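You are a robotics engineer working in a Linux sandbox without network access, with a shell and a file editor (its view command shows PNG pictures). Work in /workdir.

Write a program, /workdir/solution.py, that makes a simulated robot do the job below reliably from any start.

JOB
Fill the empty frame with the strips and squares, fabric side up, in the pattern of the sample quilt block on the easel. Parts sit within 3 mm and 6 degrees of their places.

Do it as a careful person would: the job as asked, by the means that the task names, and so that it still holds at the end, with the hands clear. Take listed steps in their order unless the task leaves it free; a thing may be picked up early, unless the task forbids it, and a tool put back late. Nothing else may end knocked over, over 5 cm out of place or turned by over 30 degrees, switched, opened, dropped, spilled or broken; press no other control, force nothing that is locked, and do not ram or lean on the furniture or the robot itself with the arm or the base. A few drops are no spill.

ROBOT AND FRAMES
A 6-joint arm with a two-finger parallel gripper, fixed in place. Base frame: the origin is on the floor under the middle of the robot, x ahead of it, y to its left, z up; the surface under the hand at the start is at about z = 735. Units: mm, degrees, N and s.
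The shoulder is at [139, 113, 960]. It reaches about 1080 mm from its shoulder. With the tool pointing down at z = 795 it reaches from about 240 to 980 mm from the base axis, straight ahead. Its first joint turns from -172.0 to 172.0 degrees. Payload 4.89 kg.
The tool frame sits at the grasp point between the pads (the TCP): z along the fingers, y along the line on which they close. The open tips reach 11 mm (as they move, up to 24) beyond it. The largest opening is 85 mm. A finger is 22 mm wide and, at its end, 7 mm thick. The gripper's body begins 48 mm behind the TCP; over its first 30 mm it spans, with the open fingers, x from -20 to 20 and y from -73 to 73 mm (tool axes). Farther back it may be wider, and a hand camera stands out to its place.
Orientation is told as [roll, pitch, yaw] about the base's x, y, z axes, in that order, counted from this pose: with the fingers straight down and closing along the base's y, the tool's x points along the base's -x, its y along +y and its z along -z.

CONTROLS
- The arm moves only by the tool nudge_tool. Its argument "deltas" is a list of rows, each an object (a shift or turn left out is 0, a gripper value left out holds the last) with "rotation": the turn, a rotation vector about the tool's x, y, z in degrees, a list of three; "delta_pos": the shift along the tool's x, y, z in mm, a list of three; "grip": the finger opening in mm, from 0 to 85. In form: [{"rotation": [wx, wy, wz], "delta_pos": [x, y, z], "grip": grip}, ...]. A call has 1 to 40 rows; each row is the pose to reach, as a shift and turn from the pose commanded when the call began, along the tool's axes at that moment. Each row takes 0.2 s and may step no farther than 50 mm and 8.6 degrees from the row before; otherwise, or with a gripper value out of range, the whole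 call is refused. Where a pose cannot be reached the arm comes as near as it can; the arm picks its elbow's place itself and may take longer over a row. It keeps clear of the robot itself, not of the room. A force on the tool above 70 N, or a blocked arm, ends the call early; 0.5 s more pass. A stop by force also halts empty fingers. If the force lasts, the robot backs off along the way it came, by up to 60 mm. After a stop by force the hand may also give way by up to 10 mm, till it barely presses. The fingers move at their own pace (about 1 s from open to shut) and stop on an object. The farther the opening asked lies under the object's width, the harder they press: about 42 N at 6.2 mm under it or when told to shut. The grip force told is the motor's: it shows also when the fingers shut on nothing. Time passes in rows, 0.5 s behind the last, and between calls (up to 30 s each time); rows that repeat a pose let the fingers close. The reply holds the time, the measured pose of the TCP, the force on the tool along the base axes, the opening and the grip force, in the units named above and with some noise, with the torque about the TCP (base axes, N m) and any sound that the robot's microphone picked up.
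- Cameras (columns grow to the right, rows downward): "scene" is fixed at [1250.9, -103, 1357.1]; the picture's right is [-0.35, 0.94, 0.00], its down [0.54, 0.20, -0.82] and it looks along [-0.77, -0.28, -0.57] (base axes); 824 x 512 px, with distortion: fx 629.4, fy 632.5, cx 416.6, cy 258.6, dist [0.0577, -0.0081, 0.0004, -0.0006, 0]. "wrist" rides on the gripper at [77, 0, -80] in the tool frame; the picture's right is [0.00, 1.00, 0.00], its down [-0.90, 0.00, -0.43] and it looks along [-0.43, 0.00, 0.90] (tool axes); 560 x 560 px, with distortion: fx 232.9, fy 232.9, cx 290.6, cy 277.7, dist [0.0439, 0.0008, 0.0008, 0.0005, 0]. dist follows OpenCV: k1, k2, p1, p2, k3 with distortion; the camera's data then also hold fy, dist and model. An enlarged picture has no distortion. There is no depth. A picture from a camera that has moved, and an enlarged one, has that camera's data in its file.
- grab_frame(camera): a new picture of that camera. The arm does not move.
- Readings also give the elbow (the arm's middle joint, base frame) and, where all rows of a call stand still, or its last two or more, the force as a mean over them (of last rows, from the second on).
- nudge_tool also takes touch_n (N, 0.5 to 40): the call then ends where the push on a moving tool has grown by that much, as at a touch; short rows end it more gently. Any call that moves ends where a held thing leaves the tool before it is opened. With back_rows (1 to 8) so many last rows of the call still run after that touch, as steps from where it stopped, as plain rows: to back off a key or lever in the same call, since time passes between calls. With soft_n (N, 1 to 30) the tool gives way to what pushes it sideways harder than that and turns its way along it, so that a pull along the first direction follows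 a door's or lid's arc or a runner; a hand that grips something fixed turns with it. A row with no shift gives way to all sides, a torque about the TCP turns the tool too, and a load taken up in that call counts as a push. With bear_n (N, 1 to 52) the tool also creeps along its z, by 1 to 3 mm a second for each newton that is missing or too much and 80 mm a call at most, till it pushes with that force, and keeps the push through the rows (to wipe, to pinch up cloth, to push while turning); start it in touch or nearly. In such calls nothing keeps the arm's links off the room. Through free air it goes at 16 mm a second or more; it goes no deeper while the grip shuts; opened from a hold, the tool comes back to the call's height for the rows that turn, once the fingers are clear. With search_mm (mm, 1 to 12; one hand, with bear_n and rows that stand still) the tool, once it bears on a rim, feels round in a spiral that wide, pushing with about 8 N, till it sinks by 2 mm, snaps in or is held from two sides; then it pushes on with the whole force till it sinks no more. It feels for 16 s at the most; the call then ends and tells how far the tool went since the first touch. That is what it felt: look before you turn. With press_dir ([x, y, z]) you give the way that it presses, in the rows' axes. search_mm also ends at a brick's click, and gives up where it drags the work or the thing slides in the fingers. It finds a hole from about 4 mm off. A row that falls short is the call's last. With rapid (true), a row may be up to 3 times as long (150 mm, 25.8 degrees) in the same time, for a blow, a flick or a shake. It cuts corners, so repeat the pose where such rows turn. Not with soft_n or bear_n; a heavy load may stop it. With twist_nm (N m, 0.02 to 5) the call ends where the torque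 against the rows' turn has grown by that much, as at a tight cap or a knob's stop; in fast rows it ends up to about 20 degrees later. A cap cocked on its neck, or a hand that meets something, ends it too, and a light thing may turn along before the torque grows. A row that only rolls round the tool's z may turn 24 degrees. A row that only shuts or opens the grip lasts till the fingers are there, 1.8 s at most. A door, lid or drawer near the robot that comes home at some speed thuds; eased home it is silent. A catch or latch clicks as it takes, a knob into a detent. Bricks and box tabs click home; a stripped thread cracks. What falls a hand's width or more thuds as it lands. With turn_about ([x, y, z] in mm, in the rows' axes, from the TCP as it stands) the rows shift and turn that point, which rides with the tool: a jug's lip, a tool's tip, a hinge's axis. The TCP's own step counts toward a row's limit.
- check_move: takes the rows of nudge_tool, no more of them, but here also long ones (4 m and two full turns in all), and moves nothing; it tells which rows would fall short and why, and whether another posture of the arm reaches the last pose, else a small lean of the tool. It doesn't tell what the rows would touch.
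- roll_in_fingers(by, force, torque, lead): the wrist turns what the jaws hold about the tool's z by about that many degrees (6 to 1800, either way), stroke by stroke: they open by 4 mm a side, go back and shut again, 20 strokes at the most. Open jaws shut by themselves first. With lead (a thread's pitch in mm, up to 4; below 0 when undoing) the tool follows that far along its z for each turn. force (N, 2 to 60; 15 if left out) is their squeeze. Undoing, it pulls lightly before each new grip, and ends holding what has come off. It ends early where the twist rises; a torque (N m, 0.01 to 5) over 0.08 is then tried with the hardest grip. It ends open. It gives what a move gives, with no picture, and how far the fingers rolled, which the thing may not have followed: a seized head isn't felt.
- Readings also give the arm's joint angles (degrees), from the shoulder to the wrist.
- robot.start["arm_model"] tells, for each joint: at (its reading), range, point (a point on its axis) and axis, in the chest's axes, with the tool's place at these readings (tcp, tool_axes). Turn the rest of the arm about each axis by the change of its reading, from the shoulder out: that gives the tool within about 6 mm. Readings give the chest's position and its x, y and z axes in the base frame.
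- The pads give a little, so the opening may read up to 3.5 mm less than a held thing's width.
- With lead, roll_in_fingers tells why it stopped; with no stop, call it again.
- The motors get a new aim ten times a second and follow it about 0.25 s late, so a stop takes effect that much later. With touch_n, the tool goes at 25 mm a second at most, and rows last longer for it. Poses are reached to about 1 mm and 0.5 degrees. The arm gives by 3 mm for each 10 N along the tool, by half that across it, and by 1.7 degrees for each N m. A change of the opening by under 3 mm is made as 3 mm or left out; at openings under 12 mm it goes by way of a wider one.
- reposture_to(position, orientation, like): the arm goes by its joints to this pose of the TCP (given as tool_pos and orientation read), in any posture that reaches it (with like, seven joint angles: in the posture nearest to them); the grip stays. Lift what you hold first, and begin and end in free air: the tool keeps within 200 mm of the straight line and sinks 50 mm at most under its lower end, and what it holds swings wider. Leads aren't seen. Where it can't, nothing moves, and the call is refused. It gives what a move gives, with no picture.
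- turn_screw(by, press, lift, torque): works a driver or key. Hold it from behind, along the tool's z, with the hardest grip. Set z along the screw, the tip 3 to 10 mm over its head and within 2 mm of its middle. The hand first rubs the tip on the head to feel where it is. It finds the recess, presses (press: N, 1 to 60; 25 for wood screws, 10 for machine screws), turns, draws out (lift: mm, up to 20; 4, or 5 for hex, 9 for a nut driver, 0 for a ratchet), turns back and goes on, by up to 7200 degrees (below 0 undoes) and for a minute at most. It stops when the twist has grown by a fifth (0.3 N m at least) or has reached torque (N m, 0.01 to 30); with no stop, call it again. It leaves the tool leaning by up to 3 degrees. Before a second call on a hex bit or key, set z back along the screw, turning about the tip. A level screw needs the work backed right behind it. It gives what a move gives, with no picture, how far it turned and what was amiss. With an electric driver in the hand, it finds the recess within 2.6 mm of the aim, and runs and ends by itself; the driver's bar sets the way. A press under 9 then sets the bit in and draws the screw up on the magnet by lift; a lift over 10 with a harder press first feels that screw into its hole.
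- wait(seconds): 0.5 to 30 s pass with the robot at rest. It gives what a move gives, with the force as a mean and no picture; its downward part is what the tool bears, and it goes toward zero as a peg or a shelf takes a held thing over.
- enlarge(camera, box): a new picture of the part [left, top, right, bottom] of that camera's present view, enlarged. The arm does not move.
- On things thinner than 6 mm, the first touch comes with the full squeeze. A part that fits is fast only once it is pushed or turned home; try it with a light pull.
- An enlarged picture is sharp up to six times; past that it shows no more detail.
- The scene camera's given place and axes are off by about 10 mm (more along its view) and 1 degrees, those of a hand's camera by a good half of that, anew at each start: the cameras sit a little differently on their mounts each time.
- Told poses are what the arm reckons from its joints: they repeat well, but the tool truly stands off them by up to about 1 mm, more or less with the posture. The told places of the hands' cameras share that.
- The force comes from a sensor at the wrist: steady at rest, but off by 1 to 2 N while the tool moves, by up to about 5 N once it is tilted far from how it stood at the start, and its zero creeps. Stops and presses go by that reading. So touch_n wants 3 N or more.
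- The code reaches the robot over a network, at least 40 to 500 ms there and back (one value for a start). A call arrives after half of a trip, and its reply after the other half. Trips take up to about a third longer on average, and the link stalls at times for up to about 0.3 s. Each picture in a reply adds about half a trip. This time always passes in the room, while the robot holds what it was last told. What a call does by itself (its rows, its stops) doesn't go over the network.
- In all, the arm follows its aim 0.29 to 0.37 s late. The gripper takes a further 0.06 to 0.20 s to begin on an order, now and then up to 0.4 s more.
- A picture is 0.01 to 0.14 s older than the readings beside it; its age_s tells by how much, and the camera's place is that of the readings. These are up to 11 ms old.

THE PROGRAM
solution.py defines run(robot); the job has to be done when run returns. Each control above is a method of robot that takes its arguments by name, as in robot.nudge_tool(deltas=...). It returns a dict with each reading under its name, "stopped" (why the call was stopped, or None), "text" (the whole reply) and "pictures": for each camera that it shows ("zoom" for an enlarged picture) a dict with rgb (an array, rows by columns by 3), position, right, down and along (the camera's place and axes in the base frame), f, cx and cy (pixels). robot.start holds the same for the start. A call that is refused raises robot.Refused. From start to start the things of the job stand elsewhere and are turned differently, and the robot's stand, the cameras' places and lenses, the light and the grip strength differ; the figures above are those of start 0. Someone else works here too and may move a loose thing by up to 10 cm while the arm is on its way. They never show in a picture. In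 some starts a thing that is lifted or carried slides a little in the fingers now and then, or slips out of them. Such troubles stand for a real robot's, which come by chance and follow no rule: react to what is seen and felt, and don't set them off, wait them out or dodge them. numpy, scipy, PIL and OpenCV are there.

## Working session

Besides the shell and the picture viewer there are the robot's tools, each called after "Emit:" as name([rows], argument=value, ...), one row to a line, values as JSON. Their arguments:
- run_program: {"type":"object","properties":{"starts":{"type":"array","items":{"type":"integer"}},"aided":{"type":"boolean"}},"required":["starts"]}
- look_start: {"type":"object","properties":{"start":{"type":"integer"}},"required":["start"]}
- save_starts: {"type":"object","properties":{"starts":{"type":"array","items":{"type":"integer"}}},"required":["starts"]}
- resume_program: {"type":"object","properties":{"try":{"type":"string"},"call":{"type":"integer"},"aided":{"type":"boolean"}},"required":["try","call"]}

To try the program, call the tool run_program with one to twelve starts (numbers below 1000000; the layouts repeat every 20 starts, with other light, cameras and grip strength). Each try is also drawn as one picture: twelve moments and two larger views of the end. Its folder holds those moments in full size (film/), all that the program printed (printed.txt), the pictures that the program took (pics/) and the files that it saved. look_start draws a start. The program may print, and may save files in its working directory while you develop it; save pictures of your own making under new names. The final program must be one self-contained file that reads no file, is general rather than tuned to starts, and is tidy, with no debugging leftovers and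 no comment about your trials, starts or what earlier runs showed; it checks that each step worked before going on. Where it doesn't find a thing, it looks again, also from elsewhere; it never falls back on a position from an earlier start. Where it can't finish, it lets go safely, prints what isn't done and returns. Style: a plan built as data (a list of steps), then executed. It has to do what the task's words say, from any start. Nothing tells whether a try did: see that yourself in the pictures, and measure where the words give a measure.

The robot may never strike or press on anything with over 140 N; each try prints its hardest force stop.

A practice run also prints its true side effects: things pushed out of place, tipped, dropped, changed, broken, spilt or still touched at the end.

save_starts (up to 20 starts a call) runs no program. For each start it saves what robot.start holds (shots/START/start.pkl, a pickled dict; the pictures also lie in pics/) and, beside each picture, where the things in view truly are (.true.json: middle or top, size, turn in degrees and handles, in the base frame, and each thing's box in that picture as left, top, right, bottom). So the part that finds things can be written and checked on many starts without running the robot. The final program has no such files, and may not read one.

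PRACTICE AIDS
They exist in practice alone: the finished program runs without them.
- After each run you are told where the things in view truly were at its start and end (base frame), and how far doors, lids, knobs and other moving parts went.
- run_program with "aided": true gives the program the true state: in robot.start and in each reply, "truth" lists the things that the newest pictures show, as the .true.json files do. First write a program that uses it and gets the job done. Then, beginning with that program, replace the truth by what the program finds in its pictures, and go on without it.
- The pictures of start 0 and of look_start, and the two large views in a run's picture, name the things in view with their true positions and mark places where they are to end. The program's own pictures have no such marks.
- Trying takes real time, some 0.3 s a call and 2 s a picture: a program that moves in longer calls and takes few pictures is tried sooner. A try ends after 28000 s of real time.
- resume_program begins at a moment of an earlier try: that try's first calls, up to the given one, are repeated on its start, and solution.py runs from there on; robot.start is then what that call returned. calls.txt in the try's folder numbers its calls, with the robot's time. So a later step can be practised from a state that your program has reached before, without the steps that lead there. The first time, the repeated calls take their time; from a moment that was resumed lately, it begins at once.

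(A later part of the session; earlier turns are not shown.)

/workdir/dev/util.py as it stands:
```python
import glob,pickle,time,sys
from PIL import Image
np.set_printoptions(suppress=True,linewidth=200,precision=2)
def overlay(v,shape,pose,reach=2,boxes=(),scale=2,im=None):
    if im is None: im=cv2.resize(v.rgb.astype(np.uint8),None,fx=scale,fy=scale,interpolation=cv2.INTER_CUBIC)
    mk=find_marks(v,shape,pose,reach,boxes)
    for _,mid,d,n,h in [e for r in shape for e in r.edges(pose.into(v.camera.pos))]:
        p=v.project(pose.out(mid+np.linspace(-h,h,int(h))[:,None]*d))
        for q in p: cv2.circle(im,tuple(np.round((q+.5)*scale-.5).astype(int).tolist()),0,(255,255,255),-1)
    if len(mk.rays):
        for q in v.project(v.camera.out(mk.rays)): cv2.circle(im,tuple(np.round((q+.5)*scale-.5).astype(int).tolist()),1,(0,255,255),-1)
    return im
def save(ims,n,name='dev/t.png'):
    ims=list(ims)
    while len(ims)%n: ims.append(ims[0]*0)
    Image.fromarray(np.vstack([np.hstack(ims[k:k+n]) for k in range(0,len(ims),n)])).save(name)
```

Emit:
run_program(starts=[48,49,52,53,54], aided=true)

```text
start 48: the program ran to its end; ended at 1231 s after 506 calls; force stops 0; side effects: none; picture: runs/020_start48/film.png
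truly, at the start (base frame, mm): empty frame middle [368.0, -465.0, 744.0], turned -178.0 degrees; red square middle [251.0, -344.0, 744.0], turned -168.0 degrees; white square middle [405.0, -617.0, 744.0], turned -21.0 degrees; yellow short strip middle [557.0, -623.0, 744.0], turned 167.0 degrees; teal short strip middle [527.0, -551.0, 744.0], turned -43.0 degrees; blue short strip middle [528.0, -471.0, 744.0], turned 8.0 degrees; pink short strip middle [313.0, -624.0, 744.0], turned -40.0 degrees; orange strip middle [544.0, -324.0, 744.0], turned 115.0 degrees; green strip middle [409.0, -326.0, 744.0], turned 17.0 degrees; purple long strip middle [199.0, -636.0, 744.0], turned 114.0 degrees; yellow long strip middle [190.0, -363.0, 744.0], turned 73.0 degrees; pink long strip middle [664.0, -457.0, 744.0], turned -167.0 degrees; quilt block sample middle [365.0, -755.0, 830.0], turned 178.0 degrees
truly, at the end (base frame, mm): empty frame middle [367.0, -464.0, 744.0], turned -179.0 degrees; red square middle [379.0, -452.0, 755.0], turned -179.0 degrees; white square middle [379.0, -476.0, 755.0], turned 1.0 degrees; yellow short strip middle [355.0, -465.0, 755.0], turned 91.0 degrees; teal short strip middle [366.0, -428.0, 755.0], turned 1.0 degrees; blue short strip middle [404.0, -452.0, 755.0], turned 91.0 degrees; pink short strip middle [380.0, -501.0, 755.0], turned 1.0 degrees; orange strip middle [331.0, -465.0, 755.0], turned 91.0 degrees; green strip middle [366.0, -404.0, 755.0], turned 1.0 degrees; purple long strip middle [428.0, -451.0, 755.0], turned -89.0 degrees; yellow long strip middle [381.0, -525.0, 755.0], turned 1.0 degrees; pink long strip middle [307.0, -466.0, 755.0], turned -89.0 degrees; quilt block sample middle [365.0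, -755.0, 830.0], turned 178.0 degrees
lay the green strip of 4 cells: DROP 18 mm short
lay the orange strip of 4 cells: DROP 56 mm short
lay the pink strip of 3 cells: DROP 37 mm short
lay the blue strip of 3 cells: DROP 69 mm short
lay the teal strip of 2 cells: DROP 12 mm short
lay the yellow strip of 2 cells: DROP 88 mm short
lay the red square: DROP 40 mm short
The block is laid.

start 49: the program ran to its end; ended at 978 s after 481 calls; force stops 0; side effects: none; picture: runs/020_start49/film.png
truly, at the start (base frame, mm): empty frame middle [363.0, -489.0, 744.0], turned 180.0 degrees; red square middle [325.0, -663.0, 744.0], turned -66.0 degrees; white square middle [286.0, -360.0, 744.0], turned 124.0 degrees; yellow short strip middle [459.0, -359.0, 744.0], turned 32.0 degrees; teal short strip middle [581.0, -549.0, 744.0], turned 100.0 degrees; blue short strip middle [516.0, -537.0, 744.0], turned -89.0 degrees; pink short strip middle [556.0, -649.0, 744.0], turned -177.0 degrees; orange strip middle [552.0, -417.0, 744.0], turned 164.0 degrees; green strip middle [173.0, -321.0, 744.0], turned 40.0 degrees; purple long strip middle [216.0, -714.0, 744.0], turned -120.0 degrees; yellow long strip middle [211.0, -492.0, 744.0], turned -64.0 degrees; pink long strip middle [683.0, -435.0, 744.0], turned 114.0 degrees; quilt block sample middle [372.0, -779.0, 830.0], turned -176.0 degrees
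truly, at the end (base frame, mm): empty frame middle [362.0, -489.0, 744.0], turned 179.0 degrees; red square middle [375.0, -477.0, 755.0], turned -91.0 degrees; white square middle [374.0, -502.0, 755.0], turned 89.0 degrees; yellow short strip middle [350.0, -489.0, 755.0], turned -91.0 degrees; teal short strip middle [362.0, -453.0, 755.0], turned 179.0 degrees; blue short strip middle [399.0, -478.0, 755.0], turned -91.0 degrees; pink short strip middle [374.0, -526.0, 755.0], turned 179.0 degrees; orange strip middle [325.0, -489.0, 755.0], turned 89.0 degrees; green strip middle [363.0, -429.0, 755.0], turned 179.0 degrees; purple long strip middle [423.0, -477.0, 755.0], turned -91.0 degrees; yellow long strip middle [374.0, -550.0, 755.0], turned -1.0 degrees; pink long strip middle [302.0, -488.0, 755.0], turned 89.0 degrees; quilt block sample middle [372.0, -779.0, 830.0], turned -176.0 degrees
lay the pink strip of 6 cells: DROP 31 mm short
lay the yellow strip of 5 cells: DROP 68 mm short
lay the purple strip of 5 cells: DROP 38 mm short
lay the green strip of 4 cells: DROP 63 mm short
lay the orange strip of 4 cells: DROP 30 mm short
lay the pink strip of 3 cells: DROP 7 mm short
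lay the white square: DROP 0 mm short
The block is laid.

start 52: the program ran to its end; ended at 1106 s after 553 calls; force stops 0; side effects: none; picture: runs/020_start52/film.png
truly, at the start (base frame, mm): empty frame middle [622.0, -1.0, 744.0], turned -135.0 degrees; red square middle [463.0, 29.0, 744.0], turned 6.0 degrees; white square middle [684.0, 320.0, 744.0], turned 168.0 degrees; yellow short strip middle [887.0, -47.0, 744.0], turned 3.0 degrees; teal short strip middle [481.0, -75.0, 744.0], turned 145.0 degrees; blue short strip middle [871.0, 95.0, 744.0], turned -18.0 degrees; pink short strip middle [599.0, -169.0, 744.0], turned 164.0 degrees; orange strip middle [558.0, 164.0, 744.0], turned -125.0 degrees; green strip middle [365.0, -79.0, 744.0], turned -75.0 degrees; purple long strip middle [620.0, -323.0, 744.0], turned -164.0 degrees; yellow long strip middle [471.0, -196.0, 744.0], turned 123.0 degrees; pink long strip middle [703.0, 182.0, 744.0], turned -160.0 degrees; quilt block sample middle [811.0, -216.0, 830.0], turned -151.0 degrees
truly, at the end (base frame, mm): empty frame middle [622.0, -1.0, 744.0], turned -135.0 degrees; red square middle [622.0, 17.0, 755.0], turned 45.0 degrees; white square middle [639.0, -1.0, 755.0], turned 134.0 degrees; yellow short strip middle [613.0, -10.0, 755.0], turned -45.0 degrees; teal short strip middle [596.0, 25.0, 755.0], turned -135.0 degrees; blue short strip middle [639.0, 34.0, 755.0], turned -45.0 degrees; pink short strip middle [656.0, -18.0, 755.0], turned -135.0 degrees; orange strip middle [596.0, -27.0, 755.0], turned -45.0 degrees; green strip middle [579.0, 42.0, 755.0], turned -135.0 degrees; purple long strip middle [656.0, 51.0, 755.0], turned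 -45.0 degrees; yellow long strip middle [673.0, -35.0, 755.0], turned 45.0 degrees; pink long strip middle [579.0, -44.0, 755.0], turned 135.0 degrees; quilt block sample middle [811.0, -216.0, 830.0], turned -151.0 degrees
lay the purple strip of 5 cells: DROP 60 mm short
lay the green strip of 4 cells: DROP 34 mm short
lay the green strip of 4 cells: the fingers met something at the green strip of 4 cells
lay the green strip of 4 cells: the green strip of 4 cells was not gripped
lay the green strip of 4 cells: the fingers met something at the green strip of 4 cells
lay the orange strip of 4 cells: DROP 110 mm short
lay the teal strip of 2 cells: DROP 50 mm short
lay the yellow strip of 2 cells: DROP 97 mm short
lay the red square: DROP 49 mm short
The block is laid.

start 53: the program ran to its end; ended at 1112 s after 535 calls; force stops 0; side effects: none; picture: runs/020_start53/film.png
truly, at the start (base frame, mm): empty frame middle [341.0, -443.0, 744.0], turned -91.0 degrees; red square middle [328.0, -777.0, 744.0], turned 134.0 degrees; white square middle [499.0, -621.0, 744.0], turned -170.0 degrees; yellow short strip middle [361.0, -305.0, 744.0], turned 148.0 degrees; teal short strip middle [591.0, -661.0, 744.0], turned -39.0 degrees; blue short strip middle [382.0, -576.0, 744.0], turned -169.0 degrees; pink short strip middle [512.0, -349.0, 744.0], turned -29.0 degrees; orange strip middle [676.0, -446.0, 744.0], turned -129.0 degrees; green strip middle [167.0, -362.0, 744.0], turned -44.0 degrees; purple long strip middle [251.0, -622.0, 744.0], turned -4.0 degrees; yellow long strip middle [172.0, -533.0, 744.0], turned -56.0 degrees; pink long strip middle [519.0, -529.0, 744.0], turned 153.0 degrees
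truly, at the end (base frame, mm): empty frame middle [341.0, -443.0, 744.0], turned -91.0 degrees; red square middle [354.0, -431.0, 755.0], turned 89.0 degrees; white square middle [353.0, -456.0, 755.0], turned 180.0 degrees; yellow short strip middle [328.0, -444.0, 755.0], turned 89.0 degrees; teal short strip middle [342.0, -407.0, 755.0], turned -1.0 degrees; blue short strip middle [378.0, -432.0, 755.0], turned -91.0 degrees; pink short strip middle [353.0, -480.0, 755.0], turned -1.0 degrees; orange strip middle [304.0, -443.0, 755.0], turned -91.0 degrees; green strip middle [342.0, -383.0, 755.0], turned 179.0 degrees; purple long strip middle [402.0, -432.0, 755.0], turned -91.0 degrees; yellow long strip middle [353.0, -504.0, 755.0], turned -1.0 degrees; pink long strip middle [280.0, -442.0, 755.0], turned 89.0 degrees; quilt block sample middle [460.0, -758.0, 830.0], turned -179.0 degrees
lay the pink strip of 6 cells: DROP 85 mm short
lay the purple strip of 5 cells: DROP 67 mm short
lay the green strip of 4 cells: DROP 101 mm short
lay the orange strip of 4 cells: DROP 102 mm short
lay the pink strip of 3 cells: DROP 43 mm short
lay the teal strip of 2 cells: DROP 24 mm short
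lay the yellow strip of 2 cells: DROP 47 mm short
The block is laid.

start 54: the program ran to its end; ended at 811 s after 380 calls; force stops 0; side effects: none; picture: runs/020_start54/film.png
truly, at the start (base frame, mm): empty frame middle [612.0, 4.0, 744.0], turned -135.0 degrees; red square middle [555.0, -221.0, 744.0], turned -176.0 degrees; white square middle [863.0, -15.0, 744.0], turned 39.0 degrees; yellow short strip middle [763.0, -49.0, 744.0], turned -172.0 degrees; teal short strip middle [589.0, 228.0, 744.0], turned -5.0 degrees; blue short strip middle [761.0, 42.0, 744.0], turned 129.0 degrees; pink short strip middle [817.0, 100.0, 744.0], turned 96.0 degrees; orange strip middle [665.0, 218.0, 744.0], turned -130.0 degrees; green strip middle [679.0, -128.0, 744.0], turned -167.0 degrees; purple long strip middle [487.0, 86.0, 744.0], turned -169.0 degrees; yellow long strip middle [412.0, -33.0, 744.0], turned -146.0 degrees; pink long strip middle [726.0, 208.0, 744.0], turned -132.0 degrees; quilt block sample middle [831.0, -210.0, 830.0], turned -165.0 degrees
truly, at the end (base frame, mm): empty frame middle [610.0, 1.0, 744.0], turned -135.0 degrees; red square middle [555.0, -221.0, 744.0], turned -176.0 degrees; white square middle [863.0, -15.0, 744.0], turned 39.0 degrees; yellow short strip middle [763.0, -49.0, 744.0], turned -172.0 degrees; teal short strip middle [589.0, 228.0, 744.0], turned -5.0 degrees; blue short strip middle [761.0, 42.0, 744.0], turned 129.0 degrees; pink short strip middle [817.0, 100.0, 744.0], turned 96.0 degrees; orange strip middle [664.0, 84.0, 744.0], turned -45.0 degrees; green strip middle [567.0, 44.0, 755.0], turned -135.0 degrees; purple long strip middle [644.0, 53.0,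 755.0], turned 135.0 degrees; yellow long strip middle [661.0, -33.0, 755.0], turned -135.0 degrees; pink long strip middle [568.0, -42.0, 755.0], turned -45.0 degrees
truly, parts that move: crank embosser folder flap turns from 0 (shut) to 105 (open) degrees: -0 at the start, -0 to -0 on the way, -0 at the end; crank embosser platen slides from 0 (shut) to 250 (open) mm: 0 at the start, 0 to 0 on the way, 0 at the end
lay the green strip of 4 cells: DROP 103 mm short
lay the orange strip of 4 cells: DROP 100 mm short
lay the orange strip of 4 cells: the orange strip of 4 cells was not gripped
lay the orange strip of 4 cells: the arm was stopped: stopped in row 13: the arm was blocked; the co
lay the orange strip of 4 cells: the orange strip of 4 cells has slipped
lay the orange strip of 4 cells: the orange strip of 4 cells is out of the hand's reach
lay the orange strip of 4 cells: the orange strip of 4 cells was not gripped
lay the orange strip of 4 cells: the arm was stopped: stopped in row 13: the arm was blocked; the co
lay the orange strip of 4 cells: the arm was stopped: stopped in row 13: the arm was blocked; the co
Not done: lay the orange strip of 4 cells; lay the pink strip of 3 cells; lay the blue strip of 3 ce
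```

```bash
cd /workdir && awk '/DROP 100/{f=1} f' runs/020_start54/log.txt | cut -c1-210 | grep -v '^  fit' | head -120
```

```text
!! lay the orange strip of 4 cells: DROP 100 mm short
> recover
   #165 t311 n3  [618.8, 76.8, 808.8] [-0.1, -0.1, -78.6] F [-0.21, 0.33, -0.28] M [-0.04, -0.02, 0.01] op 23.9 0.0  
   #166 t313 n4  [618.9, 76.9, 838.4] [-0.1, -0.1, -78.6] F [0.0, -0.1, -0.6] M [0.02, 0.01, 0.0] op 23.9 0.0  
> lay the orange strip of 4 cells
> look_round
   #167 t315 n7  [619.6, 78.2, 1049.5] [0.1, 0.1, -126.0] F [-0.2, 0.0, -0.7] M [0.02, -0.04, 0.0] op 85.1 0.0  
   #169 t319 n16  [619.7, 78.2, 1049.5] [0.0, 0.2, -5.9] F [0.1, 0.1, -0.1] M [-0.01, 0.02, 0.01] op 85.1 0.0  
   #171 t323 n16  [619.9, 78.2, 1049.5] [0.0, 0.2, 114.3] F [0.0, 0.2, 0.1] M [-0.01, 0.0, 0.01] op 85.1 0.0  
   #173 t327 n7  [672.4, 94.5, 824.4] [18.1, -0.2, 135.5] F [-0.9, 0.3, -0.1] M [-0.05, -0.13, 0.02] op 35.9 0.0  
  print 0.404
> take the orange strip of 4 cells
   #175 t329 n4  [676.6, 97.4, 783.0] [18.0, -0.1, 135.0] F [-0.7, 0.4, 0.3] M [-0.04, -0.1, 0.03] op 35.9 0.0  
   #176 t331 n9 T [673.7, 94.5, 769.9] [18.0, -0.1, 135.0] F [-0.3, 0.7, 0.7] M [-0.07, -0.03, 0.01] op 35.9 0.0  
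   #177 t333 n3  [673.6, 94.4, 772.5] [18.3, -0.1, 135.0] F [-2.22, -0.45, 5.62] M [-0.13, 0.05, 0.01] op 18.1 2.3  
!! lay the orange strip of 4 cells: the orange strip of 4 cells was not gripped
> recover
   #178 t335 n3  [673.6, 94.5, 772.8] [18.4, -0.1, 135.0] F [-0.44, 0.08, -0.04] M [0.0, -0.04, 0.0] op 25.6 0.1  
   #179 t337 n7  [673.6, 94.6, 835.4] [18.2, 0.0, 135.0] F [-0.5, 0.5, -0.6] M [-0.06, -0.07, 0.02] op 25.6 0.1  
> lay the orange strip of 4 cells
> look_round
   #180 t339 n7  [668.6, 89.5, 1050.0] [0.2, 0.1, 115.7] F [-0.3, -0.2, -0.5] M [0.03, -0.05, 0.01] op 85.1 0.1  
   #182 t343 n16  [668.7, 89.3, 1049.8] [-0.2, 0.1, -4.3] F [-0.2, 0.2, -0.4] M [-0.02, -0.03, 0.0] op 85.1 0.1  
   #184 t347 n16  [669.1, 89.6, 1049.8] [-0.2, -0.2, -124.1] F [-0.2, 0.2, -0.2] M [-0.03, -0.03, 0.01] op 85.1 0.3  
> study the orange strip of 4 cells
   #186 t354 n12  [426.1, -174.2, 844.9] [0.1, -0.2, 158.5] F [0.1, 0.2, -0.4] M [0.0, 0.01, 0.01] op 85.1 0.1  
   #188 t357 n8  [423.4, -131.9, 845.5] [0.2, 0.0, -151.3] F [0.0, -0.3, -0.4] M [0.04, -0.01, 0.0] op 85.1 0.2  
   #190 t360 n13  [356.4, -112.4, 844.9] [0.1, -0.2, -61.6] F [-0.1, -0.2, -0.4] M [0.06, -0.01, 0.0] op 85.1 0.1  
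   #192 t364 n13  [335.9, -180.2, 846.0] [0.1, 0.0, 28.3] F [0.1, 0.5, -0.6] M [-0.06, 0.02, 0.0] op 85.1 0.1  
< study False [array([816.23, 100.75, 734.9 ,  96.31,   0.  ,   0.  ])] cpu 9.3
> look_round
   #194 t373 n14  [792.6, -296.9, 1050.0] [0.2, 0.1, 87.9] F [-0.6, 0.0, 0.0] M [0.01, -0.08, 0.0] op 85.1 0.0  
   #196 t377 n16  [793.0, -297.4, 1050.0] [0.1, 0.0, -32.2] F [-0.1, 0.2, -0.2] M [-0.01, -0.01, 0.01] op 85.1 0.0  
   #198 t381 n16  [793.1, -297.3, 1049.9] [0.0, 0.1, -152.1] F [-0.4, -0.1, -0.5] M [0.03, -0.07, 0.0] op 85.1 0.0  
> study the orange strip of 4 cells
   #200 t389 n10  [741.8, -551.1, 845.6] [0.0, 0.0, 156.6] F [0.0, 0.2, -0.3] M [-0.02, 0.0, 0.01] op 85.1 0.1  
   #202 t392 n13  [715.6, -485.4, 845.2] [0.3, 0.0, -113.6] F [-0.1, 0.2, -0.3] M [-0.02, 0.0, 0.0] op 85.1 0.0  
   #204 t395 n13  [650.5, -510.9, 845.4] [-0.1, -0.2, -23.5] F [0.2, 0.2, -0.1] M [0.0, 0.02, 0.0] op 85.1 0.1  
   #206 t399 n13  [676.0, -576.8, 846.0] [0.1, 0.2, 66.4] F [0.3, 0.1, -0.6] M [0.0, 0.04, -0.01] op 85.1 0.0  
< study False [array([816.23, 100.75, 734.9 ,  96.31,   0.  ,   0.  ])] cpu 8.6
> look_round
   #208 t408 n17  [612.9, 5.4, 1050.0] [0.1, 0.0, 106.5] F [-0.1, 0.0, -0.2] M [0.0, -0.03, -0.02] op 85.1 0.2  
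   #210 t412 n16  [612.9, 5.6, 1050.2] [0.0, -0.1, -13.5] F [0.1, -0.2, -0.5] M [0.02, 0.0, 0.02] op 85.1 0.1  
   #212 t416 n16  [613.0, 5.5, 1049.7] [-0.1, -0.1, -133.7] F [-0.1, -0.1, -0.4] M [0.03, -0.02, 0.01] op 85.1 0.1  
> study the orange strip of 4 cells
   #214 t424 n11  [372.5, -186.6, 845.5] [0.3, -0.1, 148.1] F [0.4, 0.6, -0.3] M [-0.07, 0.06, -0.01] op 85.1 0.0  
   #216 t426 n8  [378.1, -144.7, 845.6] [-0.1, -0.2, -161.8] F [-0.2, -0.1, -0.3] M [0.03, -0.02, 0.01] op 85.1 0.1  
   #218 t430 n13  [314.6, -112.6, 845.5] [0.2, -0.1, -72.0] F [0.2, 0.2, -0.2] M [-0.01, 0.02, 0.0] op 85.1 0.1  
   #220 t433 n13  [282.8, -176.6, 845.1] [0.0, -0.1, 18.1] F [0.2, 0.2, -0.3] M [-0.04, 0.04, 0.01] op 85.1 0.0  
< study False [array([816.03, 100.67, 734.9 ,  96.61,   0.  ,   0.  ])] cpu 7.6
> look_round
   #222 t440 n8  [416.3, -193.5, 1050.8] [0.1, 0.1, 72.0] F [-0.6, 0.2, -0.1] M [-0.03, -0.06, 0.01] op 85.1 0.0  
   #224 t444 n16  [416.1, -193.7, 1050.4] [0.0, 0.1, -48.3] F [0.0, 0.0, -0.2] M [0.0, 0.01, 0.02] op 85.1 0.0  
   #226 t448 n16  [416.1, -193.9, 1050.7] [-0.1, -0.2, -168.3] F [0.0, 0.0, 0.1] M [0.02, 0.0, 0.01] op 85.1 0.1  
> study the orange strip of 4 cells
   #228 t455 n13  [199.9, -496.7, 863.1] [-0.3, 0.1, 125.2] F [0.1, 0.2, 0.1] M [-0.04, 0.01, 0.02] op 85.1 0.1 stopped in row 13: the arm was blocked; the commanded pose i 
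!! lay the orange strip of 4 cells: the arm was stopped: stopped in row 13: the arm was blocked; the commanded pose is now the measured one
> recover
   #229 t456 n3  [199.9, -496.7, 863.2] [-0.3, 0.1, 125.3] F [0.13, 0.36, -0.13] M [-0.03, -0.01, 0.01] op 85.1 0.1  
   #230 t457 n2  [199.9, -496.7, 863.2] [-0.3, 0.1, 125.3] F [0.13, 0.34, -0.14] M [-0.05, 0.03, 0.02] op 85.1 0.1  
> lay the orange strip of 4 cells
> look_round
   #231 t462 n21  [663.2, 86.4, 1050.1] [0.2, -0.2, -124.7] F [0.2, 0.1, -0.3] M [-0.01, 0.04, 0.01] op 85.1 0.0  
   #233 t466 n16  [663.4, 86.1, 1050.3] [0.0, -0.1, -4.5] F [-0.1, 0.3, 0.1] M [-0.04, -0.02, 0.0] op 85.1 0.1  
   #235 t470 n16  [663.4, 86.1, 1050.4] [0.1, -0.1, 115.4] F [-0.3, 0.2, -0.2] M [-0.03, -0.05, 0.0] op 85.1 0.0  
   #237 t474 n7  [670.0, 94.6, 824.7] [18.1, 0.1, 135.4] F [-0.5, 0.4, 0.1] M [-0.03, -0.07, 0.02] op 36.5 0.0  
  print 0.414
> take the orange strip of 4 cells
   #239 t476 n4  [672.9, 97.0, 783.4] [18.1, 0.1, 135.4] F [-0.4, 0.6, 0.2] M [-0.06, -0.05, 0.02] op 36.5 0.0  
   #240 t479 n9 T [670.2, 94.2, 771.1] [18.1, 0.1, 135.3] F [-0.6, 1.1, 2.7] M [-0.07, -0.06, 0.03] op 36.9 0.2  
   #241 t481 n3  [670.8, 94.4, 772.6] [18.0, 0.2, 135.3] F [0.4, 1.98, 6.13] M [-0.11, -0.03, 0.01] op 19.6 0.2 stopped in row 3: the held thing left the tool; the commande 
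   #242 t483 n5  [670.6, 94.3, 812.1] [17.9, 0.2, 135.3] F [-0.8, 0.4, -0.7] M [-0.08, -0.08, 0.01] op 16.3 0.0  
< take in hand [ -1.67  -0.05 -39.13   0.    -0.2   -0.29] w 24.0 cpu 0.0
> insert the orange strip of 4 cells
> aim_at_slot the orange strip of 4 cells
   #243 t485 n8  [586.4, -16.2, 816.5] [0.4, 0.4, 135.3] F [0.2, 0.5, -0.5] M [-0.06, 0.03, 0.0] op 16.3 0.0  
!! lay the orange strip of 4 cells: the orange strip of 4 cells has slipped
> recover
   #245 t487 n3  [586.4, -16.2, 816.5] [0.4, 0.4, 135.3] F [0.31, 0.49, -0.39] M [-0.05, 0.01, 0.01] op 23.6 0.0  
   #246 t488 n3  [586.5, -16.0, 839.4] [0.4, 0.4, 135.3] F [0.0, 0.1, -0.1] M [-0.02, -0.01, 0.01] op 23.6 0.0  
> lay the orange strip of 4 cells
> look_round
   #247 t490 n7  [585.0, -13.6, 1052.0] [-0.3, -0.1, 103.6] F [0.0, 0.4, -0.3] M [-0.04, 0.02, 0.01] op 85.1 0.0  
   #249 t494 n16  [585.5, -13.0, 1052.0] [-0.1, -0.4, -16.6] F [0.1, 0.1, 0.0] M [0.0, 0.0, 0.0] op 85.1 0.2  
   #251 t498 n16  [585.6, -13.3, 1052.1] [0.3, -0.1, -136.3] F [0.2, 0.2, 0.0] M [-0.02, 0.03, 0.0] op 85.1 0.1  
> study the orange strip of 4 cells
   #253 t505 n8  [705.1, 103.6, 847.4] [0.1, 0.0, -154.3] F [0.0, 0.1, 0.0] M [0.0, 0.0, 0.0] op 85.1 0.1  
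   #255 t508 n8  [672.2, 130.3, 847.4] [0.3, 0.1, -104.7] F [0.5, 0.2, -0.3] M [-0.02, 0.07, 0.0] op 85.1 0.1  
   #257 t511 n13  [611.2, 94.7, 847.5] [0.1, -0.1, -14.7] F [0.1, 0.3, -0.4] M [-0.02, 0.02, 0.0] op 85.1 0.1  
   #259 t514 n13  [647.0, 33.5, 847.4] [-0.2, 0.1, 75.4] F [0.1, 0.5, -0.2] M [-0.06, 0.01, 0.0] op 85.1 0.1  
< study True [array([665.76,  86.12, 733.35, 135.33,  -0.  , -14.91])] cpu 9.4
> shove the orange strip of 4 cells
!! lay the orange strip of 4 cells: the orange strip of 4 cells is out of the hand's reach
> recover
   #261 t523 n3  [647.0, 33.6, 847.4] [-0.2, 0.1, 75.3] F [0.0, 0.36, -0.18] M [-0.03, -0.02, 0.01] op 85.1 0.1  
   #262 t524 n2  [647.0, 33.6, 847.4] [-0.2, 0.1, 75.3] F [0.01, 0.35, -0.23] M [-0.02, 0.02, 0.0] op 85.1 0.1  
> lay the orange strip of 4 cells
> look_round
   #263 t526 n7  [664.4, 88.9, 1052.9] [-0.4, 0.3, 115.3] F [0.1, 0.1, -0.6] M [0.0, 0.03, 0.0] op 85.1 0.0  
   #265 t530 n16  [665.0, 89.0, 1052.5] [-0.1, -0.4, -4.8] F [-0.1, 0.2, 0.2] M [-0.03, -0.03, 0.01] op 85.1 0.0  
   #267 t534 n16  [664.9, 88.8, 1052.5] [0.1, 0.0, -124.6] F [0.4, 0.2, 0.0] M [-0.01, 0.05, 0.01] op 85.1 0.0  
   #269 t539 n14  [669.3, 94.4, 827.1] [-18.2, 0.0, -44.4] F [-0.4, 0.3, 0.1] M [-0.02, -0.06, 0.01] op 35.5 0.0  
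  print 0.404
> take the orange strip of 4 cells
   #271 t542 n4  [673.2, 96.3, 785.9] [-18.2, 0.0, -44.5] F [-0.3, 0.3, 0.2] M [-0.03, -0.06, 0.01] op 35.5 0.1  
   #272 t544 n9 T [669.3, 93.2, 772.1] [-18.2, 0.0, -44.5] F [-0.4, 0.3, 0.2] M [-0.03, -0.07, 0.03] op 35.5 0.0  
   #273 t546 n3  [669.7, 93.2, 772.9] [-18.2, 0.0, -44.5] F [0.23, 0.83, 1.81] M [-0.04, 0.03, -0.01] op 17.3 1.8  
!! lay the orange strip of 4 cells: the orange strip of 4 cells was not gripped
> recover
   #274 t548 n3  [669.6, 93.3, 772.1] [-17.7, 0.0, -44.5] F [-0.05, 0.98, 1.28] M [-0.08, -0.07, 0.01] op 24.3 0.1  
   #275 t550 n7  [669.3, 93.4, 839.2] [-17.7, 0.0, -44.5] F [-0.4, 0.4, -0.5] M [-0.06, -0.05, 0.01] op 24.3 0.2  
> lay the orange strip of 4 cells
> look_round
   #276 t553 n14  [663.2, 87.9, 1053.1] [0.4, 0.0, -124.7] F [0.3, 0.6, -0.1] M [-0.08, 0.04, 0.01] op 84.7 0.1  
   #278 t557 n16  [663.4, 88.2, 1052.9] [0.0, -0.2, -4.5] F [0.3, 0.2, -0.2] M [0.0, 0.03, 0.01] op 84.7 0.0  
   #280 t561 n16  [663.5, 88.1, 1052.7] [-0.2, 0.0, 115.3] F [0.1, 0.2, 0.2] M [-0.01, 0.03, 0.01] op 84.7 0.0  
> study the orange strip of 4 cells
   #282 t574 n40  [422.5, -168.7, 847.1] [0.1, 0.0, 158.4] F [0.2, 0.5, -0.1] M [-0.06, 0.04, 0.01] op 84.7 0.0  
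   #283 t575 n1  [422.6, -168.6, 847.1] [0.1, -0.1, 158.5] F [0.07, 0.43, 0.05] M [-0.06, 0.03, 0.01] op 84.7 0.0  
   #285 t577 n8  [419.7, -126.4, 847.4] [0.2, 0.2, -151.6] F [0.1, 0.0, -0.4] M [0.0, -0.01, 0.02] op 84.7 0.2  
```

View /workdir/runs/020_start54/film.png

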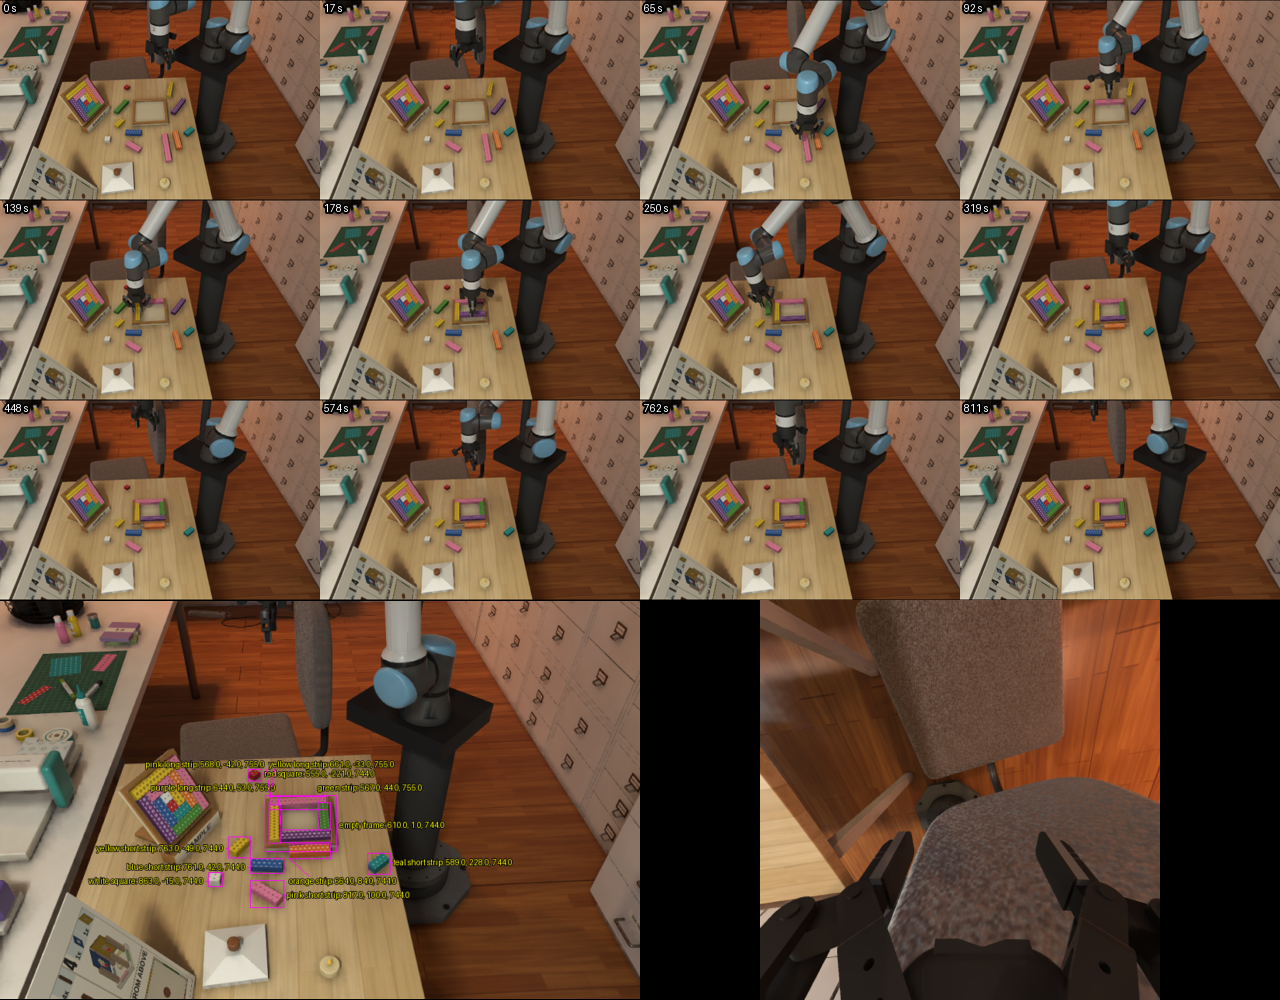

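```bash
cd /workdir && cat dev/env.py dev/t12.py dev/show_n.py; ls runs/020_start54 runs/020_start54/pics | head -30; awk '/DROP 34/{f=1} f' runs/020_start52/log.txt | cut -c1-210 | grep -v '^  fit' | head -90
```

```text
exec(''.join(open(f'/workdir/src/{n}.py').read()+'\n\n' for n in('a_head','b_vision','c_search','d_arm'))+open('/workdir/dev/util.py').read())
cal=pickle.load(open('/workdir/dev/cal.pkl','rb'))
NAMES={('red',1):'red square',('white',1):'white square',('yellow',2):'yellow short strip',('teal',2):'teal short strip',('blue',3):'blue short strip',('pink',3):'pink short strip',('orange',4):'orange strip',('green',4):'green strip',('purple',5):'purple long strip',('yellow',5):'yellow long strip',('pink',6):'pink long strip'}
def mk(l,tint,m):
    v=View(l[1],tint,m); r=v.told.axes[:,0]; yaw=bearing(r)-90; pitch=np.degrees(np.arcsin(v.told.axes[2,2]*-1))-64.6
    v.blockers=hand_boxes(Pose.at(*l[2],yaw,pitch),l[3]); return v
exec(open('/workdir/dev/io_.py').read())
exec(open('/workdir/src/e_job.py').read())
def shot(run,n):
    """the view of call n of a run, with the program's beliefs before it"""
    M=pickle.load(open(f'{run}/meta.pkl','rb')); k=[m['n'] for m in M].index(n); m=M[k]
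    fs=sorted((f for f in glob.glob(f'{run}/pics/*.png') if 'scene' not in f and '/000_' not in f),key=lambda f:int(f.split('/')[-1].split('_')[0]))
    d=load(fs[k])
    hand=Pose(*m['hand']); v=View(d,m['tint'],m['mount'],hand_boxes(hand,m['opening']))
    m['hand']=hand; m['frame']=m['frame'] and Pose(*m['frame']); m['easel']=m['easel'] and Easel(Pose(*m['easel']))
    m['pieces']=[Piece(c,k,Pose(*s),None,p and Pose(*p),None,l) for c,k,p,l,s in m['pieces']]
    return v,m
"""offline check of fit_fallen on every study of the given runs"""
exec(open('dev/env.py').read())
import re
def cases(runs):
    for run in runs:
        L=open(run+'/log.txt').read()
        ns=[m['n'] for m in pickle.load(open(run+'/meta.pkl','rb'))]
        for m in re.finditer(r'> study the (\w+) (?:strip of (\d)|square).*\n((?:(?:   #|  fit|  print).*\n)*)',L):
            moves=[int(x) for x in re.findall(r'   #(\d+)',m[3])]
            pics=[n+1 for n in moves if n+1 in ns]
            if pics: yield run,m[1],int(m[2] or 1),pics
seen=set()
for run,colour,cells,pics in cases(sorted(sum((glob.glob(f'runs/{a}*') for a in sys.argv[1:]),[]))):
    vs=[shot(run,n) for n in pics]; m=vs[-1][1]; t=m['truth'].get(NAMES[colour,cells])
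    if t['centre'][2]>782 or 110<t['tilt']<118: continue
    key=(run,colour,cells,round(t['tilt']/10),round(t['centre'][2]/3))
    hands=np.array([x[1]['hand'].pos for x in vs]).mean(0)
    if key in seen or np.linalg.norm(hands[:2]-t['centre'][:2])>90: continue
    seen.add(key)
    j=Job.__new__(Job); j.frame,j.easel,j.pieces,j.load=m['frame'],m['easel'],m['pieces'],None
    piece=[p for p in j.pieces if (p.colour,p.cells)==(colour,cells)][0]
    t0=time.time()
    pose=fit_fallen([v for v,_ in vs],colour,cells,np.r_[np.array(t['centre'][:2])+(5,-5),m['table']],j.other_boxes(piece))
    if pose is None: print(run[5:],pics[0],colour,cells,'NONE',t['centre'],t['yaw'],t['tilt']); continue
    err=(pose*Pose.at(z=9)).pos-t['centre']
    print(run[5:],pics[0],colour,cells,'err',err.round(1),'tilt',round(pose.tilt),t['tilt'],'z',t['centre'][2],f'{time.time()-t0:.0f}s','BAD' if np.abs(err).max()>2.5 or abs(pose.tilt-t['tilt'])>7 else '')
exec(open('dev/env.py').read())
ims=[]
for a in sys.argv[2:]:
    run,n=a.split(':'); v,m=shot('runs/'+run,int(n))
    ims.append(cv2.resize(v.rgb.astype(np.uint8),(int(sys.argv[1]),)*2,interpolation=cv2.INTER_CUBIC))
save(ims,min(len(ims),3 if len(ims)!=4 else 2))
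runs/020_start54:
calls.txt
film
film.png
log.txt
meta.pkl
pics
printed.txt
solution.py

runs/020_start54/pics:
000_scene.json
000_scene.png
000_wrist.json
000_wrist.png
002_scene.json
002_scene.png
005_wrist.json
005_wrist.png
007_wrist.json
007_wrist.png
010_wrist.json
010_wrist.png
012_wrist.json
012_wrist.png
015_wrist.json
015_wrist.png
017_wrist.json
017_wrist.png
025_zoom.json
!! lay the green strip of 4 cells: DROP 34 mm short
> recover
   #137 t284 n3  [551.7, 26.8, 807.2] [0.4, -0.6, 53.2] F [-1.36, -0.19, -0.4] M [-0.01, -0.18, 0.0] op 23.9 0.1  
   #138 t285 n4  [551.8, 26.8, 838.2] [0.4, -0.6, 53.2] F [-0.4, 0.2, -0.5] M [-0.02, -0.05, -0.01] op 23.9 0.1  
> lay the green strip of 4 cells
> look_round
   #139 t287 n8  [551.6, 26.8, 1048.6] [-0.1, -0.3, 107.2] F [-0.8, 0.7, -0.5] M [-0.1, -0.12, -0.02] op 85.3 0.1  
   #141 t291 n16  [551.9, 26.6, 1048.6] [0.3, 0.0, -12.7] F [-0.8, 0.2, -0.7] M [-0.02, -0.12, 0.01] op 85.3 0.1  
   #143 t295 n16  [552.1, 26.6, 1048.6] [-0.2, 0.2, -133.0] F [-1.2, 0.0, 0.1] M [-0.01, -0.17, 0.0] op 85.3 0.0  
   #145 t299 n7  [496.4, 32.1, 823.5] [17.7, 0.0, -136.9] F [0.4, -0.1, 1.6] M [0.07, 0.09, 0.0] op 36.4 0.0  
  print 0.127
> take the green strip of 4 cells
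   #147 t302 n4  [493.5, 35.3, 781.6] [17.6, 0.0, -136.8] F [0.3, 0.0, 1.3] M [0.04, 0.06, 0.0] op 36.4 0.0  
   #148 t304 n9 T [497.0, 32.3, 768.9] [17.7, 0.1, -136.3] F [0.1, 0.2, 1.8] M [0.03, 0.06, 0.0] op 36.4 0.1 stopped in row 9: the force on the tool changed by as much a 
!! lay the green strip of 4 cells: the fingers met something at the green strip of 4 cells
> recover
   #149 t306 n3  [497.0, 32.3, 768.9] [17.7, 0.1, -136.3] F [0.21, 0.07, 1.56] M [0.05, 0.07, 0.0] op 43.5 0.1  
   #150 t308 n7  [496.5, 32.6, 836.5] [17.7, 0.1, -136.3] F [0.0, 0.1, 0.3] M [0.0, 0.0, -0.02] op 43.5 0.2  
> lay the green strip of 4 cells
> look_round
   #151 t310 n7  [500.9, 25.3, 1049.0] [0.0, -0.1, -134.6] F [-0.7, 0.0, -0.8] M [0.0, -0.12, 0.0] op 85.3 0.1  
   #153 t314 n17  [501.6, 25.2, 1048.9] [0.0, 0.0, -14.3] F [-0.4, -0.1, -0.6] M [0.02, -0.07, -0.01] op 85.3 0.1  
   #155 t318 n16  [501.7, 25.3, 1048.7] [0.2, -0.2, 105.5] F [-0.4, 0.1, -0.8] M [-0.01, -0.05, 0.01] op 85.3 0.2  
> study the green strip of 4 cells
   #157 t330 n34  [547.6, 43.9, 844.2] [0.0, -0.3, -158.2] F [-0.3, -0.2, 0.0] M [0.04, -0.05, 0.01] op 85.3 0.1  
   #159 t332 n8  [517.0, 73.2, 844.0] [-0.2, -0.2, -108.2] F [-0.6, 0.0, -0.1] M [0.01, -0.08, -0.01] op 85.3 0.1  
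   #161 t336 n13  [453.7, 41.1, 844.3] [0.2, 0.1, -18.6] F [-0.2, 0.5, -0.7] M [-0.07, -0.01, 0.0] op 85.3 0.0  
   #163 t339 n13  [485.4, -22.3, 843.9] [0.2, -0.2, 71.6] F [-0.7, 0.4, -0.3] M [-0.08, -0.09, 0.01] op 85.3 0.0  
< study True [array([501.19,  26.14, 734.4 ,  43.57,  -0.07,   0.48])] cpu 9.8
> take the green strip of 4 cells
   #165 t349 n7  [495.9, 31.8, 824.3] [-17.3, 0.0, 43.5] F [0.7, -0.3, 1.2] M [0.08, 0.11, -0.01] op 36.0 0.0  
   #166 t350 n4  [492.7, 34.3, 782.8] [-17.2, 0.0, 43.5] F [0.7, -0.2, 1.5] M [0.06, 0.12, -0.01] op 36.0 0.2  
   #167 t353 n9 T [495.7, 31.5, 769.9] [-17.2, 0.0, 43.5] F [0.3, 0.0, 1.2] M [0.04, 0.05, 0.01] op 36.0 0.0  
   #168 t355 n3  [496.2, 30.9, 772.0] [-17.9, 0.1, 43.3] F [-0.97, 0.59, 7.39] M [0.03, 0.07, -0.01] op 17.2 0.3 stopped in row 3: the held thing left the tool; the commande 
!! lay the green strip of 4 cells: the green strip of 4 cells was not gripped
> recover
   #169 t356 n3  [496.2, 30.9, 772.1] [-17.9, 0.1, 43.3] F [0.69, -0.14, 1.44] M [0.04, 0.12, -0.01] op 24.4 0.0  
   #170 t359 n7  [496.1, 30.7, 837.7] [-17.9, 0.1, 43.3] F [0.6, -0.5, 0.8] M [0.09, 0.09, -0.02] op 24.4 0.1  
> lay the green strip of 4 cells
> look_round
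   #171 t362 n11  [500.6, 27.6, 1051.4] [0.1, 0.3, 105.7] F [-0.1, -0.1, -0.9] M [0.0, -0.02, -0.01] op 85.3 0.1  
   #173 t365 n16  [501.1, 27.3, 1051.3] [-0.1, -0.2, -14.4] F [-0.6, -0.1, -0.7] M [0.01, -0.07, -0.01] op 85.3 0.0  
   #175 t369 n16  [501.0, 27.2, 1051.2] [0.1, -0.3, -134.7] F [-0.5, 0.1, -0.6] M [-0.01, -0.07, -0.01] op 85.3 0.0  
> study the green strip of 4 cells
   #177 t376 n7  [549.4, 45.4, 845.7] [0.2, -0.2, -153.2] F [-0.4, -0.3, 0.1] M [0.04, -0.06, 0.01] op 85.3 0.1  
   #179 t378 n8  [516.6, 71.0, 845.9] [0.4, -0.1, -103.4] F [-0.5, -0.3, -0.5] M [0.05, -0.08, 0.01] op 85.3 0.1  
   #181 t382 n13  [456.2, 34.3, 846.4] [-0.1, -0.3, -13.3] F [-0.1, 0.2, -0.5] M [-0.01, 0.0, 0.0] op 85.3 0.0  
   #183 t385 n13  [493.1, -26.2, 846.2] [-0.1, 0.2, 76.5] F [-0.5, 0.5, -0.4] M [-0.09, -0.07, -0.01] op 85.3 0.0  
< study True [array([505.16,  21.78, 734.24,  44.38,   0.14,   1.59])] cpu 8.9
> take the green strip of 4 cells
   #185 t393 n6  [480.0, -4.5, 825.7] [1.4, 0.5, 44.3] F [-0.3, -0.1, -0.5] M [0.02, -0.06, 0.0] op 36.0 0.0  
   #186 t395 n4  [480.1, -4.6, 784.8] [1.4, 0.5, 44.4] F [-0.6, -0.2, -0.5] M [0.02, -0.08, 0.01] op 36.0 0.1  
   #187 t397 n8 T [480.3, -4.7, 773.5] [1.5, 0.5, 44.4] F [-1.0, 0.1, -0.4] M [-0.01, -0.15, 0.01] op 36.0 0.1 stopped in row 8: the force on the tool changed by as much a 
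!! lay the green strip of 4 cells: the fingers met something at the green strip of 4 cells
> recover
   #188 t398 n3  [480.3, -4.7, 773.5] [1.5, 0.5, 44.4] F [-0.84, 0.04, -0.25] M [-0.02, -0.15, 0.01] op 42.8 0.1  
   #189 t401 n7  [480.1, -4.6, 835.9] [1.5, 0.5, 44.4] F [-0.5, -0.2, -0.9] M [0.03, -0.07, 0.0] op 43.3 0.0  
> lay the green strip of 4 cells
> look_round
   #190 t403 n9  [505.7, 22.7, 1048.9] [0.3, 0.6, 105.2] F [-0.1, -0.1, -0.4] M [0.02, -0.02, -0.01] op 85.3 0.1  
   #192 t407 n16  [506.1, 22.6, 1048.9] [-0.6, -0.1, -14.8] F [-0.5, 0.3, -0.4] M [-0.05, -0.07, 0.0] op 85.3 0.0  
   #194 t411 n16  [506.2, 22.6, 1048.9] [0.3, -0.5, -134.7] F [-0.1, 0.6, 0.2] M [-0.08, -0.01, 0.0] op 85.3 0.0  
> study the green strip of 4 cells
   #196 t418 n7  [549.5, 43.9, 843.8] [0.3, -0.2, -153.1] F [-0.6, 0.4, 0.1] M [-0.06, -0.08, 0.02] op 85.3 0.0  
   #198 t420 n8  [516.8, 70.2, 843.5] [0.0, -0.3, -103.1] F [-0.6, -0.4, -0.1] M [0.06, -0.09, -0.01] op 85.3 0.2  
   #200 t423 n13  [456.8, 33.2, 843.9] [-0.2, 0.0, -13.2] F [-0.6, 0.1, -0.5] M [-0.01, -0.08, 0.0] op 85.3 0.1  
   #202 t427 n13  [493.8, -27.1, 843.9] [0.1, 0.3, 76.9] F [-0.5, 0.5, -0.3] M [-0.08, -0.07, -0.01] op 85.3 0.1  
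< study True [array([505.12,  21.77, 734.34,  44.46,  -0.  ,   1.19])] cpu 9.0
> take the green strip of 4 cells
   #204 t435 n6  [480.1, -4.3, 823.6] [1.1, 0.6, 44.4] F [-0.6, 0.2, 0.0] M [-0.03, -0.09, 0.0] op 36.4 0.2  
   #205 t437 n4  [480.7, -4.7, 782.1] [1.1, 0.6, 44.5] F [-0.6, 0.3, -0.2] M [-0.04, -0.08, 0.01] op 36.4 0.0  
   #206 t439 n8 T [480.9, -4.6, 768.2] [1.1, 0.6, 44.5] F [-0.5, -0.4, -0.1] M [0.05, -0.08, 0.01] op 36.4 0.1  
   #207 t441 n3  [480.8, -4.5, 768.3] [1.1, 0.6, 44.5] F [-0.83, -0.32, -0.22] M [0.02, -0.1, 0.01] op 23.9 33.0  
   #208 t442 n5  [479.7, -4.4, 808.5] [1.2, 0.6, 44.5] F [-0.5, -0.3, -1.2] M [0.03, -0.05, -0.01] op 23.9 33.0  
< take in hand [ 36.11   0.   -33.61  -0.    -0.6    0.  ] w 24.0 cpu 0.0
> set_aside
   #209 t446 n14  [710.7, 93.1, 817.1] [0.0, 0.8, 39.9] F [-0.8, 0.0, -0.4] M [-0.03, -0.11, 0.0] op 23.9 33.0  
   #210 t448 n4  [710.5, 92.7, 786.5] [-0.1, 0.9, 40.0] F [-0.9, 0.5, -0.4] M [-0.08, -0.12, 0.0] op 23.9 33.8  
   #211 t452 n28 T [710.7, 92.8, 768.5] [-0.1, 0.8, 39.9] F [-0.3, 0.2, 0.4] M [0.02, -0.08, 0.03] op 23.9 33.2 stopped in row 20: the force on the tool changed by as much  
   #212 t454 n3  [710.7, 92.8, 768.5] [-0.1, 0.8, 39.9] F [-0.35, 0.06, 0.18] M [-0.05, -0.05, 0.03] op 28.8 0.1  
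   #213 t456 n7  [710.7, 92.9, 793.4] [-0.1, 0.8, 40.0] F [-0.1, -0.2, -0.5] M [0.02, -0.02, -0.01] op 28.8 0.0  
   #214 t458 n4  [710.4, 92.7, 822.9] [-0.1, 0.8, 40.0] F [-0.6, -0.1, -0.4] M [-0.01, -0.09, 0.0] op 28.8 0.0  
   #215 t459 n2  [738.6, 115.1, 822.5] [0.1, 0.4, 39.9] F [-0.6, -0.3, -0.2] M [0.02, -0.1, 0.0] op 36.0 0.1  
  print 0.130
> take the green strip of 4 cells
   #217 t461 n4  [738.3, 115.0, 781.4] [-0.3, 0.3, 39.9] F [-1.0, 0.2, -0.1] M [-0.03, -0.14, 0.01] op 36.0 0.0  
   #218 t463 n8 T [738.5, 115.2, 768.0] [-0.3, 0.3, 39.9] F [-0.8, 0.1, -0.1] M [-0.01, -0.13, 0.01] op 36.0 0.1  
   #219 t465 n3  [738.5, 115.2, 768.1] [-0.3, 0.3, 39.9] F [-0.87, 0.1, -0.03] M [0.02, -0.11, 0.01] op 23.9 33.2  
   #220 t466 n5  [738.4, 115.9, 808.3] [-0.3, 0.3, 39.9] F [-0.8, 0.2, -0.6] M [-0.03, -0.11, 0.0] op 23.9 33.1  
< take in hand [  0.54   0.   -34.09   0.    -0.3    0.  ] w 24.0 cpu 0.0
```

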